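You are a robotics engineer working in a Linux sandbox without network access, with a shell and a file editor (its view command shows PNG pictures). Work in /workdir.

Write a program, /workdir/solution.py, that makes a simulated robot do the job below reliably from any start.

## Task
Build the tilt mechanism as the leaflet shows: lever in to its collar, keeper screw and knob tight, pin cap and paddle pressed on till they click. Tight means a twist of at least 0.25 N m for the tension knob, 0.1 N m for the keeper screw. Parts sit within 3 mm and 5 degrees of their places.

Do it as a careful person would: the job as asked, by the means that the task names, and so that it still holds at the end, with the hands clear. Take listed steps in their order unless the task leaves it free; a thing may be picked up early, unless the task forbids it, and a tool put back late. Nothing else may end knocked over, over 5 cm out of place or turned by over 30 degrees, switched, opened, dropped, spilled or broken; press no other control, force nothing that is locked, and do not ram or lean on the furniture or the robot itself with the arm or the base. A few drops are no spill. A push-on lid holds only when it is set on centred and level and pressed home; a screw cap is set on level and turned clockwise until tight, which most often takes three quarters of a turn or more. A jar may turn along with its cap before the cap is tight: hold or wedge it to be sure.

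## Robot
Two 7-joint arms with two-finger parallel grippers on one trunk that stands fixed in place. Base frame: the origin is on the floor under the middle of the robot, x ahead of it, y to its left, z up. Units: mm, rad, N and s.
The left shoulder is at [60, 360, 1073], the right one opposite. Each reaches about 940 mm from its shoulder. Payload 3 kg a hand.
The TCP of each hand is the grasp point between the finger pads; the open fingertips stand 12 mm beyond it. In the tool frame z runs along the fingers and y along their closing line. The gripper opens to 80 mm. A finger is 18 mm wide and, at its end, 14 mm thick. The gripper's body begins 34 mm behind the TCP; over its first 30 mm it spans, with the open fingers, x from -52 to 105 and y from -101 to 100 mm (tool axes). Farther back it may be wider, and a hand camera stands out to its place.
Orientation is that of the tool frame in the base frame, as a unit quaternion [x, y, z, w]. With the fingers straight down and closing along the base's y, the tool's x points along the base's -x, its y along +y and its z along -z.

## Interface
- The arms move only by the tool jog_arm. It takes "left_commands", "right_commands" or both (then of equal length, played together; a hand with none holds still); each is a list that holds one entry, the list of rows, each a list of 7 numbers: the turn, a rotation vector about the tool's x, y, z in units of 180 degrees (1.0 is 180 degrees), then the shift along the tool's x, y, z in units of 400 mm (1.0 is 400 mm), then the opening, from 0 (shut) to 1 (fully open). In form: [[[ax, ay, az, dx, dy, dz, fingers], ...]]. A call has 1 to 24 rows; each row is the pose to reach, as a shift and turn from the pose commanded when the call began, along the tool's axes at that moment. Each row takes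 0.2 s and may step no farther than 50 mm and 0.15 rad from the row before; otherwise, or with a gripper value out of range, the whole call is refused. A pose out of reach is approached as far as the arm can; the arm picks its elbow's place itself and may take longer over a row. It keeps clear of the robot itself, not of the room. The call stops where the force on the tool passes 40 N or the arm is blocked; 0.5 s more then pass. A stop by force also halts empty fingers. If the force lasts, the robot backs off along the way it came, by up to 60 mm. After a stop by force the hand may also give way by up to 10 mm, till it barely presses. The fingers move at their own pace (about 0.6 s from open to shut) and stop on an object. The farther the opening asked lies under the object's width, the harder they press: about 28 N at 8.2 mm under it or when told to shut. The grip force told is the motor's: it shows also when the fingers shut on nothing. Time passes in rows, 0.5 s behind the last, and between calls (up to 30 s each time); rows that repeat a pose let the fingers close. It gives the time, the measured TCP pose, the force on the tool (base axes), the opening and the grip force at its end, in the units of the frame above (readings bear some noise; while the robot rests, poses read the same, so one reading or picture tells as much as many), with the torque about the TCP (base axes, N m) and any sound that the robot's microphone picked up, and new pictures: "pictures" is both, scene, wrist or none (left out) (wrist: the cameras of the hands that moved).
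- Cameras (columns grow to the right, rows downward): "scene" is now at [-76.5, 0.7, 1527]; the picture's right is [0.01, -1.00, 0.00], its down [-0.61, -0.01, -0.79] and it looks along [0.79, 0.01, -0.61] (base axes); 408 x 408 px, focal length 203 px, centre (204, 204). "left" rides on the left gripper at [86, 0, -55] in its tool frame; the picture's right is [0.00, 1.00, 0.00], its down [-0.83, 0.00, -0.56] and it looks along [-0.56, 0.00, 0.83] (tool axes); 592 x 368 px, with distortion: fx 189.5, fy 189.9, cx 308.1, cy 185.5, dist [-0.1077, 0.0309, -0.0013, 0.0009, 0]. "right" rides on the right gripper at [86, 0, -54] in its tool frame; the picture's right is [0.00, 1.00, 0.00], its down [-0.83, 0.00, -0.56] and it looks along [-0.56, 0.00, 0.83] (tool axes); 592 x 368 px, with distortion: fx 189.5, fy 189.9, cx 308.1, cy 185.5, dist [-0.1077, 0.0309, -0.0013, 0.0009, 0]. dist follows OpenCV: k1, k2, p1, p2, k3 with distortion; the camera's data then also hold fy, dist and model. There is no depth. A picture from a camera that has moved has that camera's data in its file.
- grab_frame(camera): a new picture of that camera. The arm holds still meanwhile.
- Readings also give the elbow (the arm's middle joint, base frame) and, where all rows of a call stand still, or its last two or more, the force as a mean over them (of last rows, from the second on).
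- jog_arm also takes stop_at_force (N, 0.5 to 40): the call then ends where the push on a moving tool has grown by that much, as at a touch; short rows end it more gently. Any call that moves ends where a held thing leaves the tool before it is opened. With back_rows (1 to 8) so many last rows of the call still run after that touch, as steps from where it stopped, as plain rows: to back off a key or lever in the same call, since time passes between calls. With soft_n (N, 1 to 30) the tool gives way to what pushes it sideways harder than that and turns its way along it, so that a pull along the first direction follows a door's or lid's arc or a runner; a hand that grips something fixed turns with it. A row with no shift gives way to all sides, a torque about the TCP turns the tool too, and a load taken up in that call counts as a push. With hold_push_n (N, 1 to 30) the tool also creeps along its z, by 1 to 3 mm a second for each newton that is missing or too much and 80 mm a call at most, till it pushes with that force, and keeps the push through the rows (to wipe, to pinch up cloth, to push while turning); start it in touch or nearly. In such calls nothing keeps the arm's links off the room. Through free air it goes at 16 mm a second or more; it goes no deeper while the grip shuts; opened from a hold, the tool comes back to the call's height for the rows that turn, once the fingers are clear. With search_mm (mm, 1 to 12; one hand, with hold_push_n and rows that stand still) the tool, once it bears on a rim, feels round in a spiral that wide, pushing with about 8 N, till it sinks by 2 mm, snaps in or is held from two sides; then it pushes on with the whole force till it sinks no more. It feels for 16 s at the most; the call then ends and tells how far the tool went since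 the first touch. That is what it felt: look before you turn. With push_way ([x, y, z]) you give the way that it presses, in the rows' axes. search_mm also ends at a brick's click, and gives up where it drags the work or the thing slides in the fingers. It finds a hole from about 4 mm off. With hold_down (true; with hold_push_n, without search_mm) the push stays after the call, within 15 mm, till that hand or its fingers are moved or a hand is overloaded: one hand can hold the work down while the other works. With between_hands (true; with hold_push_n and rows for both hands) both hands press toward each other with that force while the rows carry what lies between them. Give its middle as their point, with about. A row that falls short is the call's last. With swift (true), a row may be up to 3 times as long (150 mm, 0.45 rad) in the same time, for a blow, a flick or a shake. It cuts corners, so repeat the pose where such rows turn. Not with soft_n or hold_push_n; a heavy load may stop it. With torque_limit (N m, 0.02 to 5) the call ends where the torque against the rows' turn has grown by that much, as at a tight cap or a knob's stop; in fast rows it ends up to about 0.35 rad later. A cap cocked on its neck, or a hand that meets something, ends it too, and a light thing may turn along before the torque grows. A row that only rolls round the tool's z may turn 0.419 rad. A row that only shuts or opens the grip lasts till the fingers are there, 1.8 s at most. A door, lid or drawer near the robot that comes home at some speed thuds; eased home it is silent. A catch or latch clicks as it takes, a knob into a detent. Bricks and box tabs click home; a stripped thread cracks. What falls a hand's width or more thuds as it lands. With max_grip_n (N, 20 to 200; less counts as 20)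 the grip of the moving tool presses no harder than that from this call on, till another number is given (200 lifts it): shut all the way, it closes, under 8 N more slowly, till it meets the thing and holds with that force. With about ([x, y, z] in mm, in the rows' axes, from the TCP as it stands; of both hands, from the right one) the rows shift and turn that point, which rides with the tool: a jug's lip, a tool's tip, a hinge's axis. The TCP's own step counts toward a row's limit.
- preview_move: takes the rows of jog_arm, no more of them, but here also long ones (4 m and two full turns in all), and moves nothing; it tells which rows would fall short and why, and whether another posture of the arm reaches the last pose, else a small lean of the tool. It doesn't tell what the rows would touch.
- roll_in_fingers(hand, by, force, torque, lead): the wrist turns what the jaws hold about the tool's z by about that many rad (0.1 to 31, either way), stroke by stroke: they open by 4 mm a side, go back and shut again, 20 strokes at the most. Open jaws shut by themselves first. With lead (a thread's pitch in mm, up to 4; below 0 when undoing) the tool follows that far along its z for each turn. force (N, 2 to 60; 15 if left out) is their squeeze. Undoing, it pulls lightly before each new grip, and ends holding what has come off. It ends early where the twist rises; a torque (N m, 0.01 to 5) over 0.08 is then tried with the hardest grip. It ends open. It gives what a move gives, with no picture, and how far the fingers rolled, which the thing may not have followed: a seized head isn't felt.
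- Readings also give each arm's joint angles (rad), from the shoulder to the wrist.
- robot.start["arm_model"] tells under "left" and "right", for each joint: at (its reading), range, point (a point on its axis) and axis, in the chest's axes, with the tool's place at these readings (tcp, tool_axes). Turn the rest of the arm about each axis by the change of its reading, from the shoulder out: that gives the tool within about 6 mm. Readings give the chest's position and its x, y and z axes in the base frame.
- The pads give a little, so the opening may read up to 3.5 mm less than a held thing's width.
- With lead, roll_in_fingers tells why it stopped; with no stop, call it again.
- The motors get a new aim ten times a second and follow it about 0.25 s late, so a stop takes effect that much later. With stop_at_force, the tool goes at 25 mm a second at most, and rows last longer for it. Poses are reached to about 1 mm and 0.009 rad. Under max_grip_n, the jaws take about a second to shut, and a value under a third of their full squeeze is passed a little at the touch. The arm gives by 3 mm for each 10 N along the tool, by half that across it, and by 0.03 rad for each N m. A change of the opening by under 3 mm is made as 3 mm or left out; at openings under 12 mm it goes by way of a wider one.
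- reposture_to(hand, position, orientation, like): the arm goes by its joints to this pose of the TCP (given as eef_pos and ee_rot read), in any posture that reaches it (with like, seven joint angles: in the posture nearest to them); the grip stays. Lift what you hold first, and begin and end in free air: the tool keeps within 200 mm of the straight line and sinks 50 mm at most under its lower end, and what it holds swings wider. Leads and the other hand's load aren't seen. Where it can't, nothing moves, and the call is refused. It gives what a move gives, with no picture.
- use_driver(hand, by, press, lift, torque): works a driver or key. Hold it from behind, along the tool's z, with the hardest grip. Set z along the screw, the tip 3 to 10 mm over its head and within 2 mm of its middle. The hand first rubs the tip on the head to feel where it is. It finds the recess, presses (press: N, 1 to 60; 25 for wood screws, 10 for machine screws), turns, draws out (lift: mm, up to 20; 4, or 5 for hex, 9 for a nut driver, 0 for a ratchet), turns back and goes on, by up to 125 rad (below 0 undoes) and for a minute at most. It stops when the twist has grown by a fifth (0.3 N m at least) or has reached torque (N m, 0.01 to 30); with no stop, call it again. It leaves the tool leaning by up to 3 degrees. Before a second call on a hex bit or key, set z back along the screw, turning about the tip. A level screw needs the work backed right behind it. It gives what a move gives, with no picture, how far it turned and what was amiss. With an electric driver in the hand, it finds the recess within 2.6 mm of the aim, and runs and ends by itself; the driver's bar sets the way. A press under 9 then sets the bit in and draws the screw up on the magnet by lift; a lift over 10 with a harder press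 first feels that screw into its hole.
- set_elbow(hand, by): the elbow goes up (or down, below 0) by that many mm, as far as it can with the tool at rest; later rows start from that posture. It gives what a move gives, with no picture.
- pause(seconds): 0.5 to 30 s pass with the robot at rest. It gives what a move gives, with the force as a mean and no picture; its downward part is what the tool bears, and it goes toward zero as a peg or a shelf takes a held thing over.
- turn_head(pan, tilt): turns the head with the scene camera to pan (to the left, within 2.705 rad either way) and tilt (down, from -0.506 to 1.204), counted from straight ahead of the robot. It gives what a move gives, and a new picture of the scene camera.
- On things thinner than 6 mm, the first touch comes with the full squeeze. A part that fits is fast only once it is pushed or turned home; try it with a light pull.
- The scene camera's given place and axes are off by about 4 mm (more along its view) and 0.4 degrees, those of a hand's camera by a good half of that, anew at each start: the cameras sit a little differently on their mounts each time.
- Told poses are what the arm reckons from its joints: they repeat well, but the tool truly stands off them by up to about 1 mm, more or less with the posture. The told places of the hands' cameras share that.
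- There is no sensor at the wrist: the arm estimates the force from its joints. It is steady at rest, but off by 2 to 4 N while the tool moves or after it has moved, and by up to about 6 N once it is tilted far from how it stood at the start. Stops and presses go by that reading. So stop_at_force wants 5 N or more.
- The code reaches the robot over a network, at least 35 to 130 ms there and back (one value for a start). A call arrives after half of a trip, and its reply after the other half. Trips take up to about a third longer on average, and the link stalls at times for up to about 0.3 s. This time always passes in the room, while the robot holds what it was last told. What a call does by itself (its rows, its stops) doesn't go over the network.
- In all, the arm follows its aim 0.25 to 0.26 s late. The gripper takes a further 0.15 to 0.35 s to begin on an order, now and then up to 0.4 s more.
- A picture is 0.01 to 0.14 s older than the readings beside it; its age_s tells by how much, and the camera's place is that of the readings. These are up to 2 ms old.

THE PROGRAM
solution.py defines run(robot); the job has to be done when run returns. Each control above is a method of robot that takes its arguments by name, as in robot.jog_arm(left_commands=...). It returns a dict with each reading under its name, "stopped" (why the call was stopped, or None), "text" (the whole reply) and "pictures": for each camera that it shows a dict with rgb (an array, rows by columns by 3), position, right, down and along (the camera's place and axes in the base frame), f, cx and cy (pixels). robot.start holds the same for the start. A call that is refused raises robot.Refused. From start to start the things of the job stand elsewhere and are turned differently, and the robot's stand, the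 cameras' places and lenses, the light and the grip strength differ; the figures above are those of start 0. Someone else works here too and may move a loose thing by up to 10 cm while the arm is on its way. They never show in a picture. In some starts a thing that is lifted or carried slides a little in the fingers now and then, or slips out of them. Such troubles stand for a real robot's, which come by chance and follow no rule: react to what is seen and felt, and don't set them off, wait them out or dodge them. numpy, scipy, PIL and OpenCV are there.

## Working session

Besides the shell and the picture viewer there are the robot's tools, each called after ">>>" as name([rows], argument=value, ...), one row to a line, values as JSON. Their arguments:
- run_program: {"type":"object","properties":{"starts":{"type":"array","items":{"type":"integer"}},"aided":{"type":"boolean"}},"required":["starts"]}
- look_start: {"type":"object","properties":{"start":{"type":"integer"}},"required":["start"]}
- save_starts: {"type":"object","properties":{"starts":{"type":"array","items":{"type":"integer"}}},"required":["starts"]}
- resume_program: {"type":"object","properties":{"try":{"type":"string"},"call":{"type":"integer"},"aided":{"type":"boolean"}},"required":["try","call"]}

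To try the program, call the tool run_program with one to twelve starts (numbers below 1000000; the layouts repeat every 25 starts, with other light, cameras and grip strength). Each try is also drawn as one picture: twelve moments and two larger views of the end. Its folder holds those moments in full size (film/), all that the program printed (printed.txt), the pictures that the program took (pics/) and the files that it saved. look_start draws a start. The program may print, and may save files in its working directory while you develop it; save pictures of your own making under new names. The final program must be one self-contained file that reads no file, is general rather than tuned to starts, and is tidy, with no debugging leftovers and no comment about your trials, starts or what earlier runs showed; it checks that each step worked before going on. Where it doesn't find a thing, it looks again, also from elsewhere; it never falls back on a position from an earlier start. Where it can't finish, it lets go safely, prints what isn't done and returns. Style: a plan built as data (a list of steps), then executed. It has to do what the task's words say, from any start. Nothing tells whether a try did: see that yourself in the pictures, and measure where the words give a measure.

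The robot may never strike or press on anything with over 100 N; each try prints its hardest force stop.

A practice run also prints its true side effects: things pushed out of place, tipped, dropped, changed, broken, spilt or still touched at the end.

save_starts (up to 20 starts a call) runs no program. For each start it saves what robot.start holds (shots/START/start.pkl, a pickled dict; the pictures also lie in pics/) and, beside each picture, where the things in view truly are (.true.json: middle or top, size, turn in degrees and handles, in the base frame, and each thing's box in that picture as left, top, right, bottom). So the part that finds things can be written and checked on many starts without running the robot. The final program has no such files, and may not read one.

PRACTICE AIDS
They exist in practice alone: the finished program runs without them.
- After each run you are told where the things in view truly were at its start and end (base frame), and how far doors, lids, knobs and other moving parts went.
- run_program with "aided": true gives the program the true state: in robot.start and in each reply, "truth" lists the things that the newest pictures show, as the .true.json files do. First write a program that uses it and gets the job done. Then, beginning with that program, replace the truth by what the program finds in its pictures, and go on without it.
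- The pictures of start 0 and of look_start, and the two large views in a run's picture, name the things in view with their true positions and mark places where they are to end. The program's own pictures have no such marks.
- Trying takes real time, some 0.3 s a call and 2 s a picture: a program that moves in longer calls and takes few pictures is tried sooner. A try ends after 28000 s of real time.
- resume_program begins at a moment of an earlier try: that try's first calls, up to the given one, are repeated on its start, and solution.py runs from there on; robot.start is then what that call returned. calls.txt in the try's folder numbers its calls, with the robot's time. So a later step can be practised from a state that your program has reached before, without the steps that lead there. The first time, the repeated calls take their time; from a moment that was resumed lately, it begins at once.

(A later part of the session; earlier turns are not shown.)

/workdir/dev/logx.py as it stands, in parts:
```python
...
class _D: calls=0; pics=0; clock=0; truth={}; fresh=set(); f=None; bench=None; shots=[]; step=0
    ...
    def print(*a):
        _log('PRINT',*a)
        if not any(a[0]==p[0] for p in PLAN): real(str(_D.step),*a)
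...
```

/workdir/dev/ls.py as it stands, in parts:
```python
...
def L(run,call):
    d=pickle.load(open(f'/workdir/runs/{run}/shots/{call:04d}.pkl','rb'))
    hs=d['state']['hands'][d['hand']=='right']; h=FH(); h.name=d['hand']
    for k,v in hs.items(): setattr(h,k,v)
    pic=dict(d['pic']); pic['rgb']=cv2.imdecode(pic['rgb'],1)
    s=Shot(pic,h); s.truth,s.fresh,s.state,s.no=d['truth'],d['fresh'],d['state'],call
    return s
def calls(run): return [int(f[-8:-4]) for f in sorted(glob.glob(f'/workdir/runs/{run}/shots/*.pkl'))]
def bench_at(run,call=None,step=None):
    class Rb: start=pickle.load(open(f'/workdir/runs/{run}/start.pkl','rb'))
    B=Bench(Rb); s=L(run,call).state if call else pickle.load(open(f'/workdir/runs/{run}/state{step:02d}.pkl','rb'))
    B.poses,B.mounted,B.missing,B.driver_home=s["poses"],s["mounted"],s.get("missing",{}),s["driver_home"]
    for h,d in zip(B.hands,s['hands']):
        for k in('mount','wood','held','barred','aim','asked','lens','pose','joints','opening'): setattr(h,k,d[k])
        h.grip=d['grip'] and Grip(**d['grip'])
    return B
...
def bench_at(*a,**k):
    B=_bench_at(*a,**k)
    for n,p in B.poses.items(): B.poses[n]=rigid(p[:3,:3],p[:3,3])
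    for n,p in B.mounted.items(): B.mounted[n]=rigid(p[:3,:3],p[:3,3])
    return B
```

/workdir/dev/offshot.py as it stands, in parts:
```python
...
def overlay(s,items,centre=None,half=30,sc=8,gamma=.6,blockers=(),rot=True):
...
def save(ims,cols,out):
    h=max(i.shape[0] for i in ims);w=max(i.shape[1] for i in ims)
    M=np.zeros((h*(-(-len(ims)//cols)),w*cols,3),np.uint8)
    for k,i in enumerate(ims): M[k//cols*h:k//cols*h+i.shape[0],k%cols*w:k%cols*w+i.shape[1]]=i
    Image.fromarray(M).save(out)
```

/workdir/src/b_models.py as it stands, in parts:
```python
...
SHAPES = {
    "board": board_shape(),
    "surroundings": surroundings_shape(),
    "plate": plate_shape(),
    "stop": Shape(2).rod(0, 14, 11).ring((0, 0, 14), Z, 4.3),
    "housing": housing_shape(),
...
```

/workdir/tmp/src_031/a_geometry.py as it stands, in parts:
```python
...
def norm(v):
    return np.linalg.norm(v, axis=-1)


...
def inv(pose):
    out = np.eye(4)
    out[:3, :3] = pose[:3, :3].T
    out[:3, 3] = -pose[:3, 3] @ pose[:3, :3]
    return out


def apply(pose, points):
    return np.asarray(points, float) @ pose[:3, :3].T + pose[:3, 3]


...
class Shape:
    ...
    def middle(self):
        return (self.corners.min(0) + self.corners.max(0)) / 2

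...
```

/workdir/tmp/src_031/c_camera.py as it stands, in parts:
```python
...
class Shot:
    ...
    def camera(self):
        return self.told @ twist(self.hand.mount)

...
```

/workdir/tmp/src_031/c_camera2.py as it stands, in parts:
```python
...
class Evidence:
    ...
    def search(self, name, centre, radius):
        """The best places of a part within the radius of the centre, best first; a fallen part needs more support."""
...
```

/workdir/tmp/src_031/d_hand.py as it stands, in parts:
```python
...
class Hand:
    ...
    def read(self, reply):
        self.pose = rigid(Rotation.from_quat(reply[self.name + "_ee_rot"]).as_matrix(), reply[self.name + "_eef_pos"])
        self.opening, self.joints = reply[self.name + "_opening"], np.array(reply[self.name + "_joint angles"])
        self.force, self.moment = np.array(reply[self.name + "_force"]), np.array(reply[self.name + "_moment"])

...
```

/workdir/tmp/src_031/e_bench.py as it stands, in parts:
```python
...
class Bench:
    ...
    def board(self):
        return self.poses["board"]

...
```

```bash
cd /workdir && n=$(grep -n "no free way" runs/031_start4/log.txt | sed -n 1p | cut -d: -f1); sed -n "$((n-25)),$((n+40))p" runs/031_start4/log.txt | grep -v -E "PRINT|FIT" | sed -E 's/F \[[^]]*\]//; s/set_screw>mount>//; s/\{[^}]*\}//' | cut -c1-190
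```

```text
 423  987.3 r jog_  p [777.0, -357.8, 756.9] z [-0.0, -0.42, -0.91]  op 3.6 q [-2.3, -1.5, 2.0, 1.3, 1.0, 1.1, 1.3]   bring>fetch>pick>pick>fingers
 424  988.9 r jog_  p [776.3, -358.2, 782.1] z [-0.0, -0.42, -0.91]  op 3.6 q [-2.3, -1.5, 1.9, 1.4, 1.0, 1.1, 1.3]   bring>fetch>pick>pick
 425  994.0 r jog_  p [770.9, -407.4, 802.1] z [0.73, 0.0, -0.68]  op 3.6 q [-2.3, -1.2, 2.2, 1.8, 2.4, 0.5, 1.6]   bring>fetch>set_down>approach>travel>follow
 426  995.5 r jog_  p [770.2, -408.2, 779.6] z [0.73, 0.0, -0.68]  op 3.6 q [-2.3, -1.2, 2.2, 1.7, 2.4, 0.6, 1.6]   bring>fetch>set_down>approach>travel>follow
 427  995.5 r LOOK bring>fetch>set_down
 427  995.5   LOAD screw moved [0.0, -0.0, 0.0] err[1.8, -0.3, 3.8] tilt 108
 428  998.9 r jog_  p [770.6, -407.9, 756.9] z [0.73, 0.0, -0.68]  op 3.6 q [-2.3, -1.3, 2.2, 1.7, 2.5, 0.6, 1.5]   bring>fetch>set_down>feel
 429 1000.5 r jog_  p [770.3, -407.8, 755.0] z [0.73, 0.0, -0.68]  op 12.5 q [-2.3, -1.3, 2.2, 1.7, 2.5, 0.6, 1.5]   bring>fetch>set_down>let_go>fingers
 430 1002.9 r jog_  p [737.7, -407.6, 786.0] z [0.73, 0.0, -0.68]  op 12.5 q [-2.2, -1.2, 2.2, 1.9, 2.5, 0.6, 1.5]   bring>fetch>set_down>let_go>feel
 431 1008.8 r jog_  p [741.1, -378.4, 808.1] z [0.4, -0.0, -0.92]  op 12.5 q [-2.1, -1.4, 1.9, 1.8, 1.9, 1.0, -0.4]   crew>mount>bring>fetch>locate>confirm>confirm>views>view>travel>follow
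 432 1013.8 r jog_  p [744.9, -349.9, 807.9] z [0.0, 0.0, -1.0]  op 12.5 q [-2.2, -1.4, 1.8, 1.6, 1.4, 1.3, -2.7]   crew>mount>bring>fetch>locate>confirm>confirm>views>view>travel>follow
 433 1014.7 r jog_  p [745.0, -349.6, 801.2] z [0.01, 0.0, -1.0]  op 12.5 q [-2.2, -1.5, 1.8, 1.5, 1.4, 1.3, -2.7]   crew>mount>bring>fetch>locate>confirm>confirm>views>view>travel>follow
 434 1016.5 r jog_  p [745.0, -349.7, 801.3] z [0.01, 0.0, -1.0]  op 80.1 q [-2.2, -1.5, 1.8, 1.5, 1.4, 1.3, -2.7]   rew>mount>bring>fetch>locate>confirm>confirm>views>view>travel>fingers
 435 1016.5 r LOOK bring>fetch>locate>confirm>confirm>views>view
 436 1020.3 r jog_  p [829.9, -364.1, 850.3] z [-0.0, -0.0, -1.0]  op 80.1 q [-2.5, -1.5, 1.8, 1.0, 1.4, 1.5, -1.1]   crew>mount>bring>fetch>locate>confirm>confirm>views>view>travel>follow
 437 1022.9 r jog_  p [830.6, -364.8, 802.2] z [-0.0, -0.0, -1.0]  op 80.1 q [-2.6, -1.5, 1.8, 1.0, 1.4, 1.4, -1.1]   crew>mount>bring>fetch>locate>confirm>confirm>views>view>travel>follow
 438 1022.9 r LOOK bring>fetch>locate>confirm>confirm>views>view
 439 1026.6 r jog_  p [829.7, -451.0, 849.4] z [0.0, -0.0, -1.0]  op 80.1 q [-2.7, -1.5, 1.7, 1.0, 1.4, 1.5, 0.2]   crew>mount>bring>fetch>locate>confirm>confirm>views>view>travel>follow
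 440 1029.1 r jog_  p [829.8, -451.6, 802.2] z [0.0, -0.0, -1.0]  op 80.1 q [-2.7, -1.6, 1.8, 1.0, 1.5, 1.4, 0.2]   crew>mount>bring>fetch>locate>confirm>confirm>views>view>travel>follow
 441 1029.1 r LOOK bring>fetch>locate>confirm>confirm>views>view
 441 1029.1   EXAM screw sup 0.39 n 0 err[0.3, -0.9, 0.2] tilt 76
 441 1029.1   SEARCH screw 0.39 err[0.4, -0.8, 0.2] tilt 76 | 0.00 err[27.4, 32.2, 3.8] tilt 76 | 0.00 err[22.4, -18.3, 3.8] tilt 76 cpu 2.2
 441 1029.1   CONFIRM screw True err[0.3, -0.9, 0.2] tilt 76 z [0.94, 0.25, 0.24]
 441 1029.1   PICK screw right grip 0 cost 2.0 to [617.1, 122.7, 795.6]
 442 1033.9 r jog_  p [829.8, -451.5, 802.3] z [0.0, -0.0, -1.0]  op 21.3 q [-2.7, -1.6, 1.8, 1.0, 1.5, 1.4, 0.2]   bring>fetch>pick>pick>travel>fingers
 442 1033.9 TROUBLE the right hand has no free way bring>fetch>pick>pick>travel>journey
 442 1033.9 ==== STEP -1 resume cpu 76
 443 1042.2 r jog_  p [634.1, 121.5, 875.7] z [0.0, -0.0, -1.0]  op 21.3 q [-1.7, -1.4, 1.8, 1.2, 1.3, 1.4, -0.8]   resume>check_seat>check_seat>views>view>travel>follow
 444 1044.2 r jog_  p [634.1, 121.4, 875.7] z [0.0, 0.0, -1.0]  op 79.8 q [-1.7, -1.4, 1.8, 1.2, 1.3, 1.4, -0.8]   resume>check_seat>check_seat>views>view>travel>fingers
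 445 1044.2 r LOOK resume>check_seat>check_seat>views>view
 445 1044.2   SEATED keeper True [445] true-in-plate [-59.2, -45.7, 59.0] want [-59.2, -45.5, 57.8]
 445 1044.2   SEAT keeper True true-in-plate [-59.2, -45.7, 59.0] want [-59.2, -45.5, 57.8]
 445 1044.2 ==== STEP 13 set_screw screw cpu 76
 446 1048.7 r jog_  p [762.3, -340.0, 849.4] z [-0.0, 0.01, -1.0]  op 79.8 q [-2.3, -1.4, 1.8, 1.5, 1.3, 1.4, -2.3]   crew>mount>bring>fetch>locate>confirm>confirm>views>view>travel>follow
 447 1051.5 r jog_  p [762.1, -340.7, 794.2] z [-0.0, 0.0, -1.0]  op 79.8 q [-2.3, -1.4, 1.9, 1.4, 1.4, 1.3, -2.3]   crew>mount>bring>fetch>locate>confirm>confirm>views>view>travel>follow
 448 1051.5 r LOOK bring>fetch>locate>confirm>confirm>views>view
 449 1055.4 r jog_  p [837.1, -384.5, 849.4] z [-0.0, -0.0, -1.0]  op 79.8 q [-2.6, -1.5, 1.8, 1.0, 1.3, 1.4, -0.8]   crew>mount>bring>fetch>locate>confirm>confirm>views>view>travel>follow
 450 1058.2 r jog_  p [836.5, -384.4, 794.4] z [-0.0, -0.0, -1.0]  op 79.8 q [-2.6, -1.5, 1.8, 0.9, 1.4, 1.4, -0.8]   crew>mount>bring>fetch>locate>confirm>confirm>views>view>travel>follow
 451 1058.2 r LOOK bring>fetch>locate>confirm>confirm>views>view
 452 1062.0 r jog_  p [806.0, -465.4, 849.7] z [0.0, 0.0, -1.0]  op 79.8 q [-2.6, -1.5, 1.7, 1.2, 1.4, 1.4, 0.4]   crew>mount>bring>fetch>locate>confirm>confirm>views>view>travel>follow
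 453 1064.9 r jog_  p [806.9, -465.7, 794.1] z [0.0, 0.0, -1.0]  op 79.8 q [-2.6, -1.5, 1.8, 1.1, 1.4, 1.4, 0.5]   crew>mount>bring>fetch>locate>confirm>confirm>views>view>travel>follow
 454 1064.9 r LOOK bring>fetch>locate>confirm>confirm>views>view
 454 1064.9   EXAM screw sup 0.42 n 0 err[0.3, -0.9, 0.2] tilt 76
 454 1064.9   CONFIRM screw True err[0.3, -0.9, 0.2] tilt 76 z [0.94, 0.25, 0.24]
 454 1064.9   PICK screw right grip 0 cost 8.0 to [617.1, 122.5, 795.6]
 455 1067.2 r jog_  p [806.9, -465.4, 794.3] z [0.0, 0.0, -1.0]  op 21.8 q [-2.6, -1.5, 1.8, 1.1, 1.4, 1.4, 0.4]   bring>fetch>pick>pick>travel>fingers
 455 1067.2 TROUBLE the right hand has no free way bring>fetch>pick>pick>travel>journey
 455 1067.2 ==== STEP -1 resume cpu 80
 456 1075.7 r jog_  p [634.6, 121.5, 875.8] z [0.0, -0.0, -1.0]  op 21.8 q [-1.7, -1.4, 1.8, 1.2, 1.3, 1.4, -0.8]   resume>check_seat>check_seat>views>view>travel>follow
 457 1077.7 r jog_  p [634.3, 121.9, 875.4] z [0.0, 0.0, -1.0]  op 80.1 q [-1.7, -1.4, 1.8, 1.2, 1.3, 1.4, -0.8]   resume>check_seat>check_seat>views>view>travel>fingers
 458 1077.7 r LOOK resume>check_seat>check_seat>views>view
 458 1077.7   SEATED keeper True [458] true-in-plate [-59.2, -45.7, 59.0] want [-59.2, -45.5, 57.8]
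 458 1077.7   SEAT keeper True true-in-plate [-59.2, -45.7, 59.0] want [-59.2, -45.5, 57.8]
 458 1077.7 ==== STEP 13 set_screw screw cpu 80
 459 1082.0 r jog_  p [761.4, -339.9, 850.1] z [-0.0, 0.0, -1.0]  op 80.1 q [-2.3, -1.3, 1.8, 1.5, 1.3, 1.4, -2.3]   crew>mount>bring>fetch>locate>confirm>confirm>views>view>travel>follow
 460 1084.8 r jog_  p [761.8, -340.0, 794.2] z [-0.0, 0.0, -1.0]  op 80.1 q [-2.3, -1.4, 1.9, 1.5, 1.4, 1.3, -2.3]   crew>mount>bring>fetch>locate>confirm>confirm>views>view>travel>follow
 461 1084.8 r LOOK bring>fetch>locate>confirm>confirm>views>view
 462 1088.6 r jog_  p [836.9, -384.8, 849.4] z [-0.0, -0.0, -1.0]  op 80.1 q [-2.6, -1.5, 1.8, 1.0, 1.3, 1.4, -0.8]   crew>mount>bring>fetch>locate>confirm>confirm>views>view>travel>follow
```

```bash
cd /workdir && grep -E "SEARCH housing|CONFIRM housing|EXAM housing|TROUBLE" runs/031_start3/log.txt | sed -n 1,22p | cut -c1-200; echo; grep -E "SEARCH stop|CONFIRM stop|EXAM stop|TROUBLE|PICK|STEP" runs/031_start11/log.txt | sed -n 1,34p | cut -c1-200; echo;  grep -E "SEARCH screw|CONFIRM screw|TROUBLE|PICK screw" runs/031_start10/log.txt | sed -n 1,14p | cut -c1-200
```

```text
  20   19.0   SEARCH housing 0.58 err[0.1, -1.7, 0.3] dyaw -0.3 tilt 0 | 0.17 err[-48.8, -0.6, 0.4] dyaw 179.9 tilt 0 | 0.12 err[51.5, -0.6, 0.5] dyaw 1.4 tilt 0 cpu 1.6
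  88  175.9   EXAM housing sup 0.42 n 661 err[0.8, -0.9, 1.1] dyaw -0.6 tilt 0
  88  175.9   CONFIRM housing True err[0.8, -0.9, 0.6] dyaw -0.6 tilt 0 z [0.0, 0.0, 1.0]
  97  194.2 TROUBLE the left hand did not get through: stopped in row 6 (left hand): the held thing left the tool; the commanded pose is now the measured one mount>bring>approach>travel>follow
 104  204.1   EXAM housing sup 0.01 n 386 err[23.2, -150.5, 9.8] dyaw 178.5 tilt 138
 104  204.1   SEARCH housing 0.02 err[-25.6, -86.6, 9.6] dyaw 85.6 tilt 138 | 0.01 err[-83.7, -45.8, 9.5] dyaw -2.8 tilt 138 | 0.01 err[-72.8, -75.0, 9.6] dyaw 51.9 tilt 138 cpu 1.1
 104  204.1   CONFIRM housing False  z 
 108  210.0   SEARCH housing 0.09 err[17.0, 11.1, 9.6] dyaw 15.1 tilt 138 | 0.08 err[9.5, 35.5, 9.5] dyaw -112.6 tilt 138 | 0.06 err[-19.7, -16.2, 9.5] dyaw 68.5 tilt 138 cpu 1.2
 112  216.3   SEARCH housing 0.11 err[12.5, 0.5, 9.3] dyaw -174.2 tilt 138 | 0.09 err[-63.3, -5.7, 9.8] dyaw 8.2 tilt 138 | 0.09 err[-14.2, -1.0, 9.7] dyaw 5.4 tilt 138 cpu 1.1
 116  224.0   SEARCH housing 0.03 err[70.6, -26.3, -0.2] dyaw 166.2 tilt 138 | 0.02 err[12.0, -20.1, 9.6] dyaw 22.7 tilt 138 | 0.02 err[82.8, 3.5, -0.2] dyaw -165.1 tilt 138 cpu 1.2
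 120  231.5   SEARCH housing 0.09 err[12.8, 27.7, 9.5] dyaw -131.6 tilt 138 | 0.07 err[-18.1, 63.6, -0.3] dyaw -52.5 tilt 138 | 0.06 err[17.5, -1.5, 9.5] dyaw 174.9 tilt 138 cpu 1.2
 124  238.3   SEARCH housing 0.12 err[-13.4, -27.9, 9.6] dyaw 90.1 tilt 138 | 0.06 err[15.5, 12.4, 9.5] dyaw -8.7 tilt 138 | 0.06 err[-33.0, 7.6, 9.5] dyaw 10.0 tilt 138 cpu 1.2
 128  245.9   SEARCH housing 0.06 err[-127.5, -446.5, 0.5] dyaw 96.1 tilt 138 | 0.05 err[-121.9, -401.0, 0.6] dyaw -84.4 tilt 138 | 0.04 err[-120.8, -350.0, 0.7] dyaw -84.7 tilt 138 cpu 1.3
 133  254.6   SEARCH housing 0.02 err[164.2, -490.1, 9.7] dyaw -60.3 tilt 138 | 0.02 err[95.7, -457.9, -1.1] dyaw 94.3 tilt 138 | 0.02 err[149.0, -453.7, -0.1] dyaw 151.6 tilt 138 cpu 1.2
 137  264.4   SEARCH housing 0.09 err[8.3, 15.0, 9.7] dyaw 179.6 tilt 138 | 0.07 err[-52.1, 5.8, -0.2] dyaw 22.6 tilt 138 | 0.06 err[59.8, 20.2, 9.6] dyaw -174.0 tilt 138 cpu 1.1
 141  271.0   SEARCH housing 0.14 err[4.7, 19.5, 9.6] dyaw 7.4 tilt 138 | 0.06 err[30.3, -1.0, 9.6] dyaw 102.5 tilt 138 | 0.06 err[69.7, 24.3, -0.2] dyaw -172.6 tilt 138 cpu 1.0
 146  282.0   SEARCH housing 0.05 err[-131.8, -598.1, 0.6] dyaw 95.7 tilt 138 | 0.04 err[-128.5, -651.5, 0.6] dyaw 99.1 tilt 138 | 0.02 err[-135.2, -615.8, -9.2] dyaw -60.7 tilt 138 cpu 1.0
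 150  288.6   SEARCH housing 0.02 err[4.4, -486.6, 9.7] dyaw 95.0 tilt 138 | 0.01 err[59.9, -570.3, -0.2] dyaw -84.2 tilt 138 | 0.01 err[28.6, -532.4, 9.7] dyaw 95.9 tilt 138 cpu 1.0
 154  297.2   SEARCH housing 0.03 err[-105.0, -628.6, -9.3] dyaw -84.8 tilt 138 | 0.03 err[-104.1, -573.0, -9.3] dyaw -84.2 tilt 138 | 0.01 err[-102.4, -737.4, -9.2] dyaw -83.0 tilt 138 cpu 1.0
 158  304.1   SEARCH housing 0.02 err[155.9, -827.3, -9.2] dyaw -174.8 tilt 138 | 0.01 err[120.1, -708.7, 9.6] dyaw -174.2 tilt 138 | 0.01 err[131.9, -798.6, 0.5] dyaw -172.6 tilt 138 cpu 1.1
 158  304.1 TROUBLE the housing is not to be found mount>bring>fetch>locate
 165  317.2   EXAM housing sup 0.01 n 385 err[23.9, -149.8, 9.8] dyaw -179.5 tilt 138

   0    0.0 ==== STEP 0 survey cpu 0
  20   18.9   SEARCH stop 0.77 err[0.5, -1.3, -0.5] tilt 0 cpu 0.8
  20   18.9 ==== STEP 1 bring_plate cpu 18
  25   46.4   EXAM stop sup 0.65 n 146 err[1.1, -0.0, 0.2] tilt 0
  25   46.4   CONFIRM stop True err[1.1, -0.0, 0.0] tilt 0 z [-0.0, 0.0, 1.0]
  25   46.4   PICK stop left grip 0 cost -0.5 to [649.5, 519.3, 740.0]
  43   86.6   PICK housing left grip 0 cost -1.0 to [689.7, 279.3, 749.0]
  94  186.7   SEARCH stop 0.66 err[-0.9, 0.6, 0.6] tilt 0 cpu 0.6
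  98  211.8   PICK plate left grip 2 cost 1.0 to [689.8, 54.4, 749.0]
 115  243.1 ==== STEP 2 calibrate_cameras cpu 52
 133  281.0 ==== STEP 3 mount stop cpu 55
 139  292.9   EXAM stop sup 0.00 n 148 err[17.1, -83.4, 0.0] tilt 0
 139  292.9   SEARCH stop 0.00 err[-16.1, -116.6, 0.0] tilt 0 cpu 0.2
 139  292.9   CONFIRM stop False  z 
 143  299.0   SEARCH stop 0.00 err[-105.4, -154.7, 4.0] tilt 0 | 0.00 err[-106.0, -201.9, -0.0] tilt 0 cpu 0.3
 147  303.8   SEARCH stop 0.00 err[-105.3, -260.9, -0.0] tilt 0 | 0.00 err[-106.1, -285.9, 0.0] tilt 0 | 0.00 err[-106.0, -223.4, -0.0] tilt 0 cpu 0.3
 151  310.4   SEARCH stop 0.03 err[46.7, -255.9, 13.0] tilt 0 STALE | 0.01 err[47.2, -230.6, 13.0] tilt 0 STALE | 0.00 err[47.2, -281.4, 9.0] tilt 0 STALE cpu 0.3
 155  317.0   SEARCH stop 0.02 err[-96.3, -216.2, -0.0] tilt 0 | 0.01 err[-95.8, -374.5, -0.0] tilt 0 | 0.01 err[-91.0, -462.1, -0.0] tilt 0 cpu 0.3
 159  323.6   SEARCH stop 0.01 err[51.5, -413.0, 13.0] tilt 0 STALE | 0.00 err[51.1, -438.0, 9.0] tilt 0 STALE | 0.00 err[51.9, -462.3, 13.0] tilt 0 STALE cpu 0.4
 163  331.9   SEARCH stop 0.00 err[-106.1, -645.8, -0.0] tilt 0 | 0.00 err[-106.0, -595.8, -0.0] tilt 0 cpu 0.3
 167  340.5   SEARCH stop 0.00 err[55.8, -641.3, 9.0] tilt 0 cpu 0.3
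 171  349.0   SEARCH stop 0.02 err[-82.1, -588.2, 4.0] tilt 0 STALE | 0.01 err[-83.5, -609.1, -0.0] tilt 0 STALE | 0.01 err[-94.7, -783.4, -0.0] tilt 0 STALE cpu 0.3
 177  356.4   SEARCH stop 0.09 err[204.2, -760.9, 9.0] tilt 0 STALE cpu 0.4
 182  367.7   SEARCH stop 0.01 err[-92.5, -806.6, -0.0] tilt 0 STALE | 0.01 err[-93.3, -874.8, -0.0] tilt 0 STALE | 0.00 err[-99.6, -920.9, -0.0] tilt 0 STALE cpu 0.3
 186  373.2   SEARCH stop 0.02 err[207.9, -806.7, 9.0] tilt 0 STALE | 0.02 err[187.8, -838.8, 9.0] tilt 0 STALE cpu 0.3
 190  381.8   SEARCH stop 0.01 err[-96.0, -1052.3, -0.0] tilt 0 STALE | 0.01 err[-108.2, -1130.3, 4.0] tilt 0 STALE | 0.01 err[-80.9, -934.1, 0.0] tilt 0 STALE cpu 0.3
 194  388.1   SEARCH stop 0.01 err[69.1, -1184.8, 4.1] tilt 0 STALE | 0.00 err[68.7, -1118.5, -0.0] tilt 0 STALE cpu 0.3
 194  388.1 TROUBLE the stop is not to be found mount>bring>fetch>locate
 194  388.1 ==== STEP -1 resume cpu 68
 194  388.1 ==== STEP 3 mount stop cpu 68
 203  408.4   EXAM stop sup 0.00 n 148 err[17.1, -83.4, 0.0] tilt 0
 203  408.4   SEARCH stop 0.00 err[-16.1, -116.6, 0.0] tilt 0 cpu 0.2
 203  408.4   CONFIRM stop False  z 
 207  414.3   SEARCH stop 0.00 err[-106.0, -153.8, 4.0] tilt 0 | 0.00 err[-106.1, -176.9, 4.0] tilt 0 | 0.00 err[-106.0, -214.4, 0.0] tilt 0 cpu 0.3

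  20   16.9   SEARCH screwdriver 0.09 err[-133.9, 663.1, -1.0] tilt 0 | 0.08 err[-38.1, 699.6, -10.0] tilt 0 | 0.06 err[-61.4, -56.8, -1.0] tilt 0 cpu 1.7
  20   16.9   SEARCH screw 0.31 err[-2.6, 0.8, 0.2] tilt 76 | 0.30 err[262.9, -87.2, 9.2] tilt 76 | 0.20 err[253.9, 87.3, 12.8] tilt 76 cpu 4.0
  20   16.9   SEARCH screwdriver 0.51 err[-2.8, 0.7, -1.1] tilt 0 | 0.19 err[-3.6, 104.9, -1.0] tilt 0 | 0.06 err[37.2, 86.1, -1.0] tilt 0 cpu 1.9
  20   16.9   SEARCH screw 0.40 err[-1.6, -0.2, 0.2] tilt 76 | 0.28 err[184.4, -160.2, 9.2] tilt 76 | 0.10 err[188.9, 568.8, 9.2] tilt 76 cpu 3.8
  78  146.9   SEARCH screwdriver 0.10 err[-137.3, 663.8, -1.1] tilt 0 | 0.08 err[-84.4, 57.1, -1.1] tilt 0 | 0.07 err[-41.9, 701.2, -10.0] tilt 0 cpu 1.6
  78  146.9   SEARCH screw 0.39 err[-1.2, -0.7, 0.2] tilt 76 | 0.32 err[262.3, -86.7, 9.2] tilt 76 | 0.22 err[251.3, 88.3, 12.8] tilt 76 cpu 3.6
  78  146.9   SEARCH screwdriver 0.50 err[-2.1, 1.1, -0.8] tilt 0 | 0.14 err[-8.3, 106.2, -1.1] tilt 0 | 0.06 err[32.3, 90.5, -0.9] tilt 0 cpu 2.0
 381  899.8 TROUBLE the right hand did not get through: stopped in row 7 (right hand): the held thing left the tool; the commanded pose is now the measured one mount>bring>approach>travel>follow
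 395  925.8 TROUBLE the right hand did not get hold of the keeper mount>bring>fetch>pick>pick
 447 1026.4   CONFIRM screw True err[-2.2, 0.3, 0.2] tilt 76 z [-0.69, -0.69, 0.24]
 447 1026.4   PICK screw right grip 46 cost 4.4 to [613.4, -516.4, 742.3]
 472 1084.3   SEARCH screw 0.38 err[-1.6, 0.6, 0.2] tilt 76 | 0.00 err[-24.6, -17.4, 3.8] tilt 76 cpu 2.2
 472 1084.3   CONFIRM screw True err[-1.6, 0.6, 0.2] tilt 76 z [0.25, 0.94, 0.24]
 472 1084.3   PICK screw right grip 0 cost 1.1 to [606.0, 23.9, 795.6]
```

```bash
cd /workdir && cat > /tmp/v3.py <<'EOF'
exec(open('/workdir/dev/ls.py').read())
ims=[]
for run,c in (('031_start11',143),('031_start3',108),('031_start3',112)):
    s=L(run,c); B=bench_at(run,c); print(B.board[:3,3],s.camera[:3,3])
    im=overlay(s,[],None,sc=1.3,gamma=.8,rot=False)
    ims.append(im)
ims.append(cv2.resize(np.array(Image.open('start0/pics/000_scene.png').convert('RGB'))[100:354],(769,478)))
save(ims,2,'tmp/v1.png')
EOF
OMP_NUM_THREADS=1 python3 /tmp/v3.py; grep -E "TROUBLE|PICK|CONFIRM" runs/031_start10/log.txt | tail -14 | cut -c1-200
```

```text
[749.    2.1 749. ] [628.5 633.8 924.6]
[762.4   2.4 749. ] [599.5  76.6 920.2]
[762.4   2.4 749. ] [621.1 236.1 895.9]
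 403  940.6   PICK keeper right grip 2 cost 3.6 to [621.7, 20.6, 786.8]
 447 1026.4   CONFIRM screw True err[-2.2, 0.3, 0.2] tilt 76 z [-0.69, -0.69, 0.24]
 447 1026.4   PICK screw right grip 46 cost 4.4 to [613.4, -516.4, 742.3]
 472 1084.3   CONFIRM screw True err[-1.6, 0.6, 0.2] tilt 76 z [0.25, 0.94, 0.24]
 472 1084.3   PICK screw right grip 0 cost 1.1 to [606.0, 23.9, 795.6]
 483 1113.9 TROUBLE the right hand did not get through: stopped in row 9 (right hand): the held thing left the tool; the commanded pose is now the measured one set_screw>mount>bring>approach>travel>fo
 498 1135.5   CONFIRM screw True err[-1.1, 1.2, 0.2] tilt 76 z [-0.84, -0.49, 0.24]
 498 1135.5 TROUBLE there is no way to take the screw set_screw>mount>bring>fetch
 510 1163.3   CONFIRM screw True err[-1.0, 0.9, 0.2] tilt 76 z [-0.84, -0.49, 0.24]
 510 1163.3 TROUBLE there is no way to take the screw set_screw>mount>bring>fetch
 522 1193.0   CONFIRM screw True err[-1.3, 0.5, 0.2] tilt 76 z [-0.84, -0.49, 0.24]
 522 1193.0 TROUBLE there is no way to take the screw set_screw>mount>bring>fetch
 534 1223.0   CONFIRM screw True err[-1.2, 0.6, 0.2] tilt 76 z [-0.84, -0.49, 0.24]
 534 1223.0 TROUBLE there is no way to take the screw set_screw>mount>bring>fetch
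```

View /workdir/tmp/v1.png

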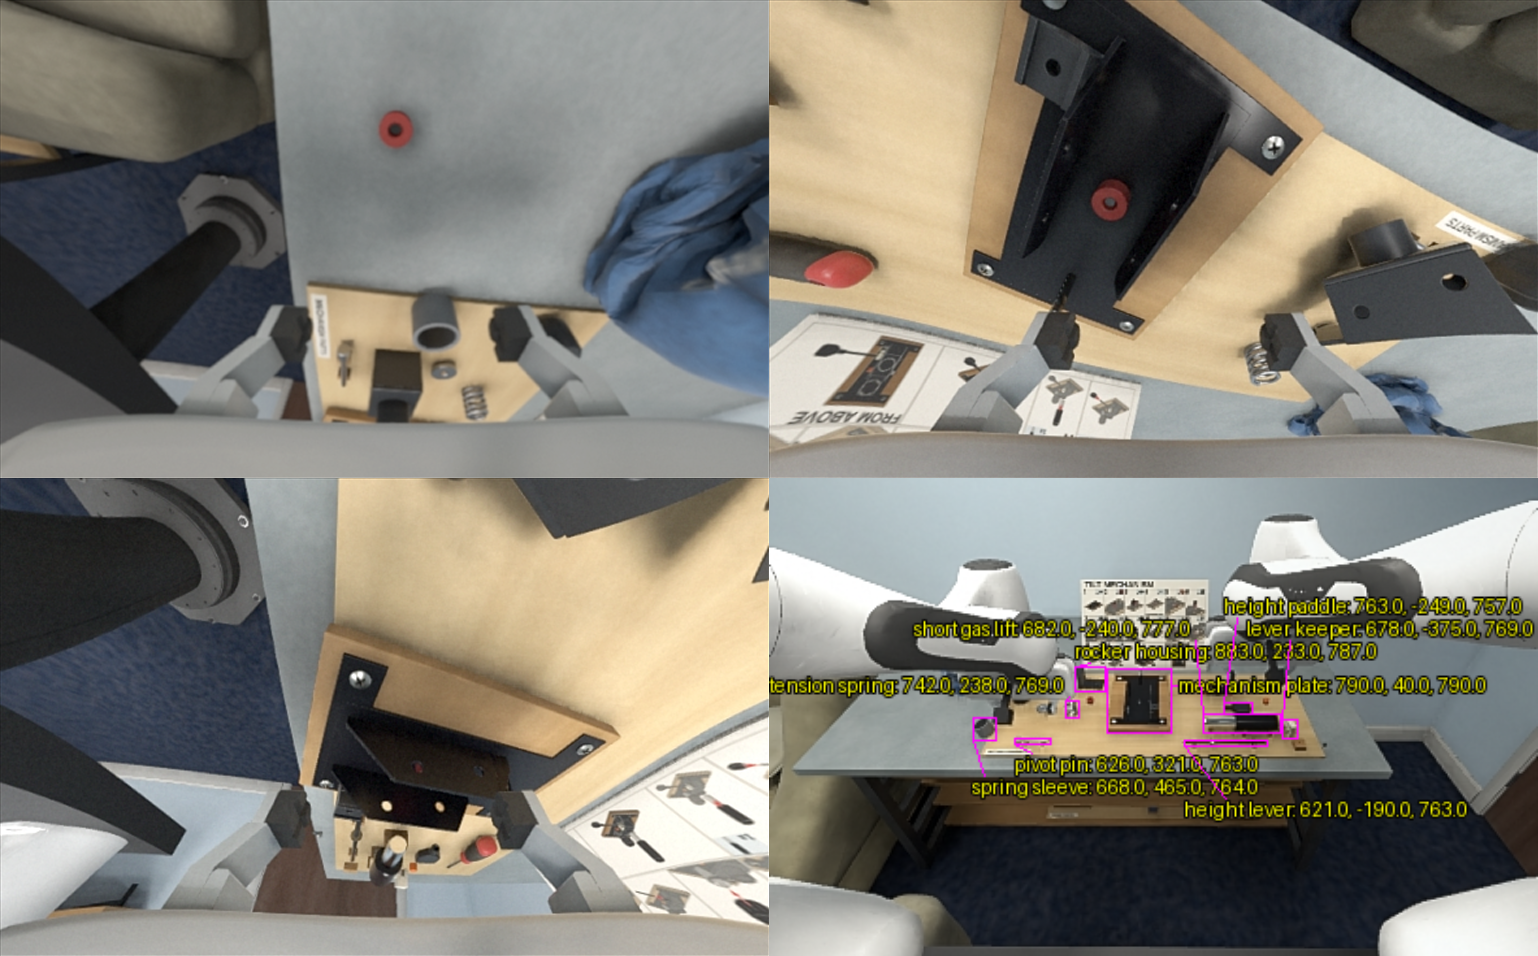

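```bash
cd /workdir && cat > /tmp/v4.py <<'EOF'
exec(open('/workdir/dev/ls.py').read())
run='031_start10'; c=[k for k in calls(run) if k>498][0]; B=bench_at(run,c)
print(B.board[:3,3],B.middle('screw'),B.poses['screw'][:3,2],apply(inv(B.board),B.middle('screw')))
cs=[k for k in calls(run) if 490<k<=498]; print(cs)
save([overlay(L(run,k),[(SHAPES['screw'],B.poses['screw'])],B.middle('screw'),half=90,sc=3,gamma=.8) for k in cs[-3:]],3,'tmp/v1.png')
EOF
OMP_NUM_THREADS=1 python3 /tmp/v4.py
```

```text
[757.3   0.8 749. ] [ 626.9 -253.8  753.2] [-0.8 -0.5  0.2] [-131.6 -254.     4.2]
[491, 494, 498]
```

View /workdir/tmp/v1.png

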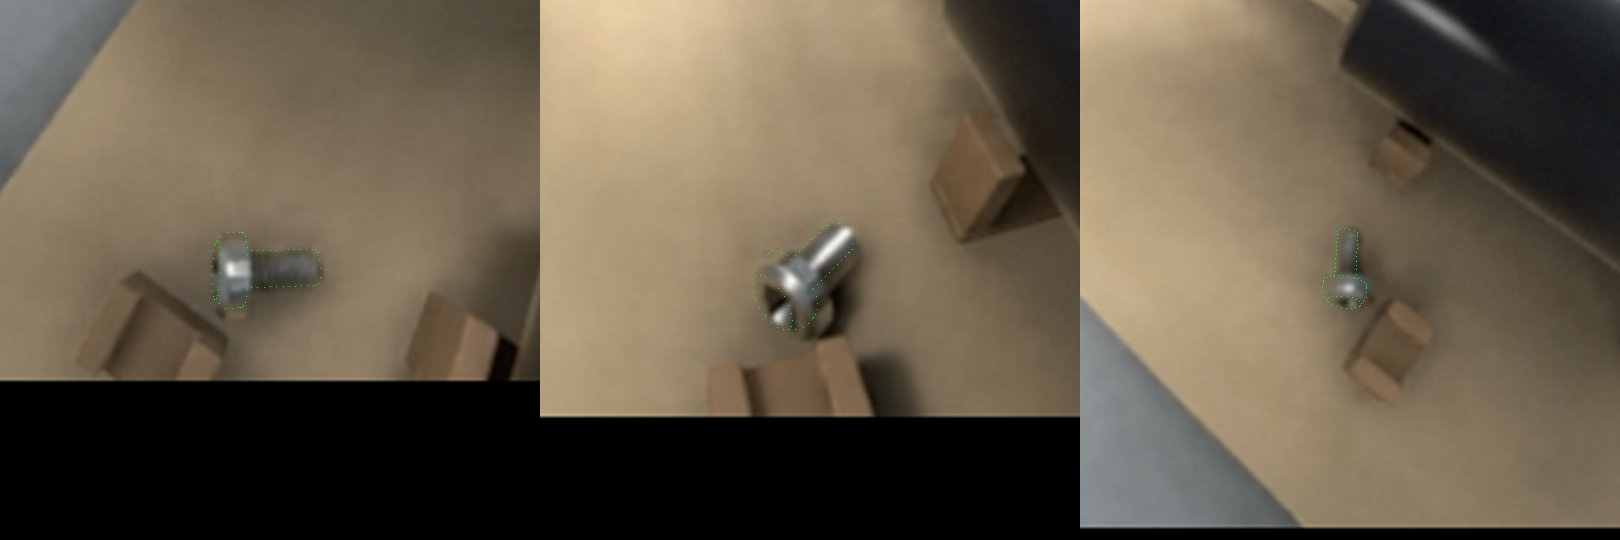

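```bash
cd /workdir && cat > /tmp/slips.py <<'EOF'
import re,glob,sys,numpy as np
for f in sorted(glob.glob('/workdir/runs/0[23]*_start*/log.txt')):
    pick={}; name=None
    for l in open(f):
        if ' PICK ' in l: name=l.split()[3]
        m=re.search(r'^ *(\d+) +([\d.]+) ([lr]) jog_ (\{.*?\}) p \[(.*?)\]',l)
        if not m: continue
        p=np.array([float(x) for x in m[5].split(',')])
        if l.rstrip().endswith(('pick>fingers','hand_over>fingers')): pick[m[3]]=(float(m[2]),p,int(m[1]))
        if 'left the tool' in l and m[3] in pick:
            t,q,c=pick[m[3]]; print(f.split('/')[-2][:12].ljust(12),name.ljust(11),'calls',int(m[1])-c,'dt %.1f'%(float(m[2])-t),'dxy %.0f dz %.0f'%(np.linalg.norm((p-q)[:2]),p[2]-q[2]),re.search(r'row \d+',l)[0],m[4][:12],'>'.join(l.split()[-1].split('>')[-4:]))
EOF
python3 /tmp/slips.py
```

```text
028_start3   spring      calls 2 dt 3.8 dxy 121 dz 80 row 8 {left: 9} bring>approach>travel>follow
030_start1   knob        calls 2 dt 6.1 dxy 315 dz 113 row 17 {left: 23} bring>approach>travel>follow
030_start1   screwdriver calls 22 dt 215.1 dxy 349 dz -92 row 8 {left: 24, s drive_screw>take_driver>sight_tip>feel
030_start10  stop        calls 2 dt 3.2 dxy 0 dz 65 row 3 {left: 22} bring>approach>travel>follow
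030_start10  stop        calls 0 dt 0.0 dxy 0 dz 0 row 3 {left: 3} fetch>pick>pick>fingers
030_start10  sleeve      calls 1 dt 1.9 dxy 0 dz 25 row 5 {left: 5} bring>fetch>pick>pick
030_start10  sleeve      calls 2 dt 3.5 dxy 6 dz 90 row 5 {left: 24} bring>approach>travel>follow
030_start10  screw       calls 2 dt 4.9 dxy 151 dz 86 row 13 {right: 18} set_down>approach>travel>follow
030_start10  screw       calls 5 dt 8.4 dxy 77 dz 55 row 10 {right: 20} set_down>approach>travel>follow
030_start4   cap         calls 2 dt 4.2 dxy 14 dz 135 row 8 {right: 24} bring>approach>travel>follow
030_start7   stop        calls 2 dt 4.1 dxy 135 dz 77 row 8 {left: 16} set_down>approach>travel>follow
031_start10  keeper      calls 2 dt 3.6 dxy 69 dz 92 row 7 {right: 19} bring>approach>travel>follow
031_start10  screw       calls 3 dt 10.2 dxy 262 dz 199 row 9 {right: 24} bring>approach>travel>follow
031_start3   housing     calls 3 dt 5.0 dxy 85 dz 91 row 6 {left: 6} bring>approach>travel>follow
031_start4   stop        calls 3 dt 8.3 dxy 332 dz 99 row 15 {left: 17} set_down>approach>travel>follow
031_start4   stop        calls 0 dt 0.0 dxy 0 dz 0 row 3 {left: 3} fetch>pick>pick>fingers
031_start4   knob        calls 2 dt 4.5 dxy 132 dz 33 row 9 {left: 9} set_down>approach>travel>follow
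031_start7   lever       calls 1 dt 1.5 dxy 0 dz 25 row 5 {right: 5} bring>fetch>pick>pick
031_start7   paddle      calls 2 dt 3.4 dxy 0 dz 105 row 5 {right: 14} bring>approach>travel>follow
031_start9   sleeve      calls 2 dt 7.8 dxy 364 dz 113 row 24 {left: 24} bring>approach>travel>follow
031_start9   washer      calls 2 dt 3.9 dxy 33 dz 91 row 6 {left: 12} bring>approach>travel>follow
```

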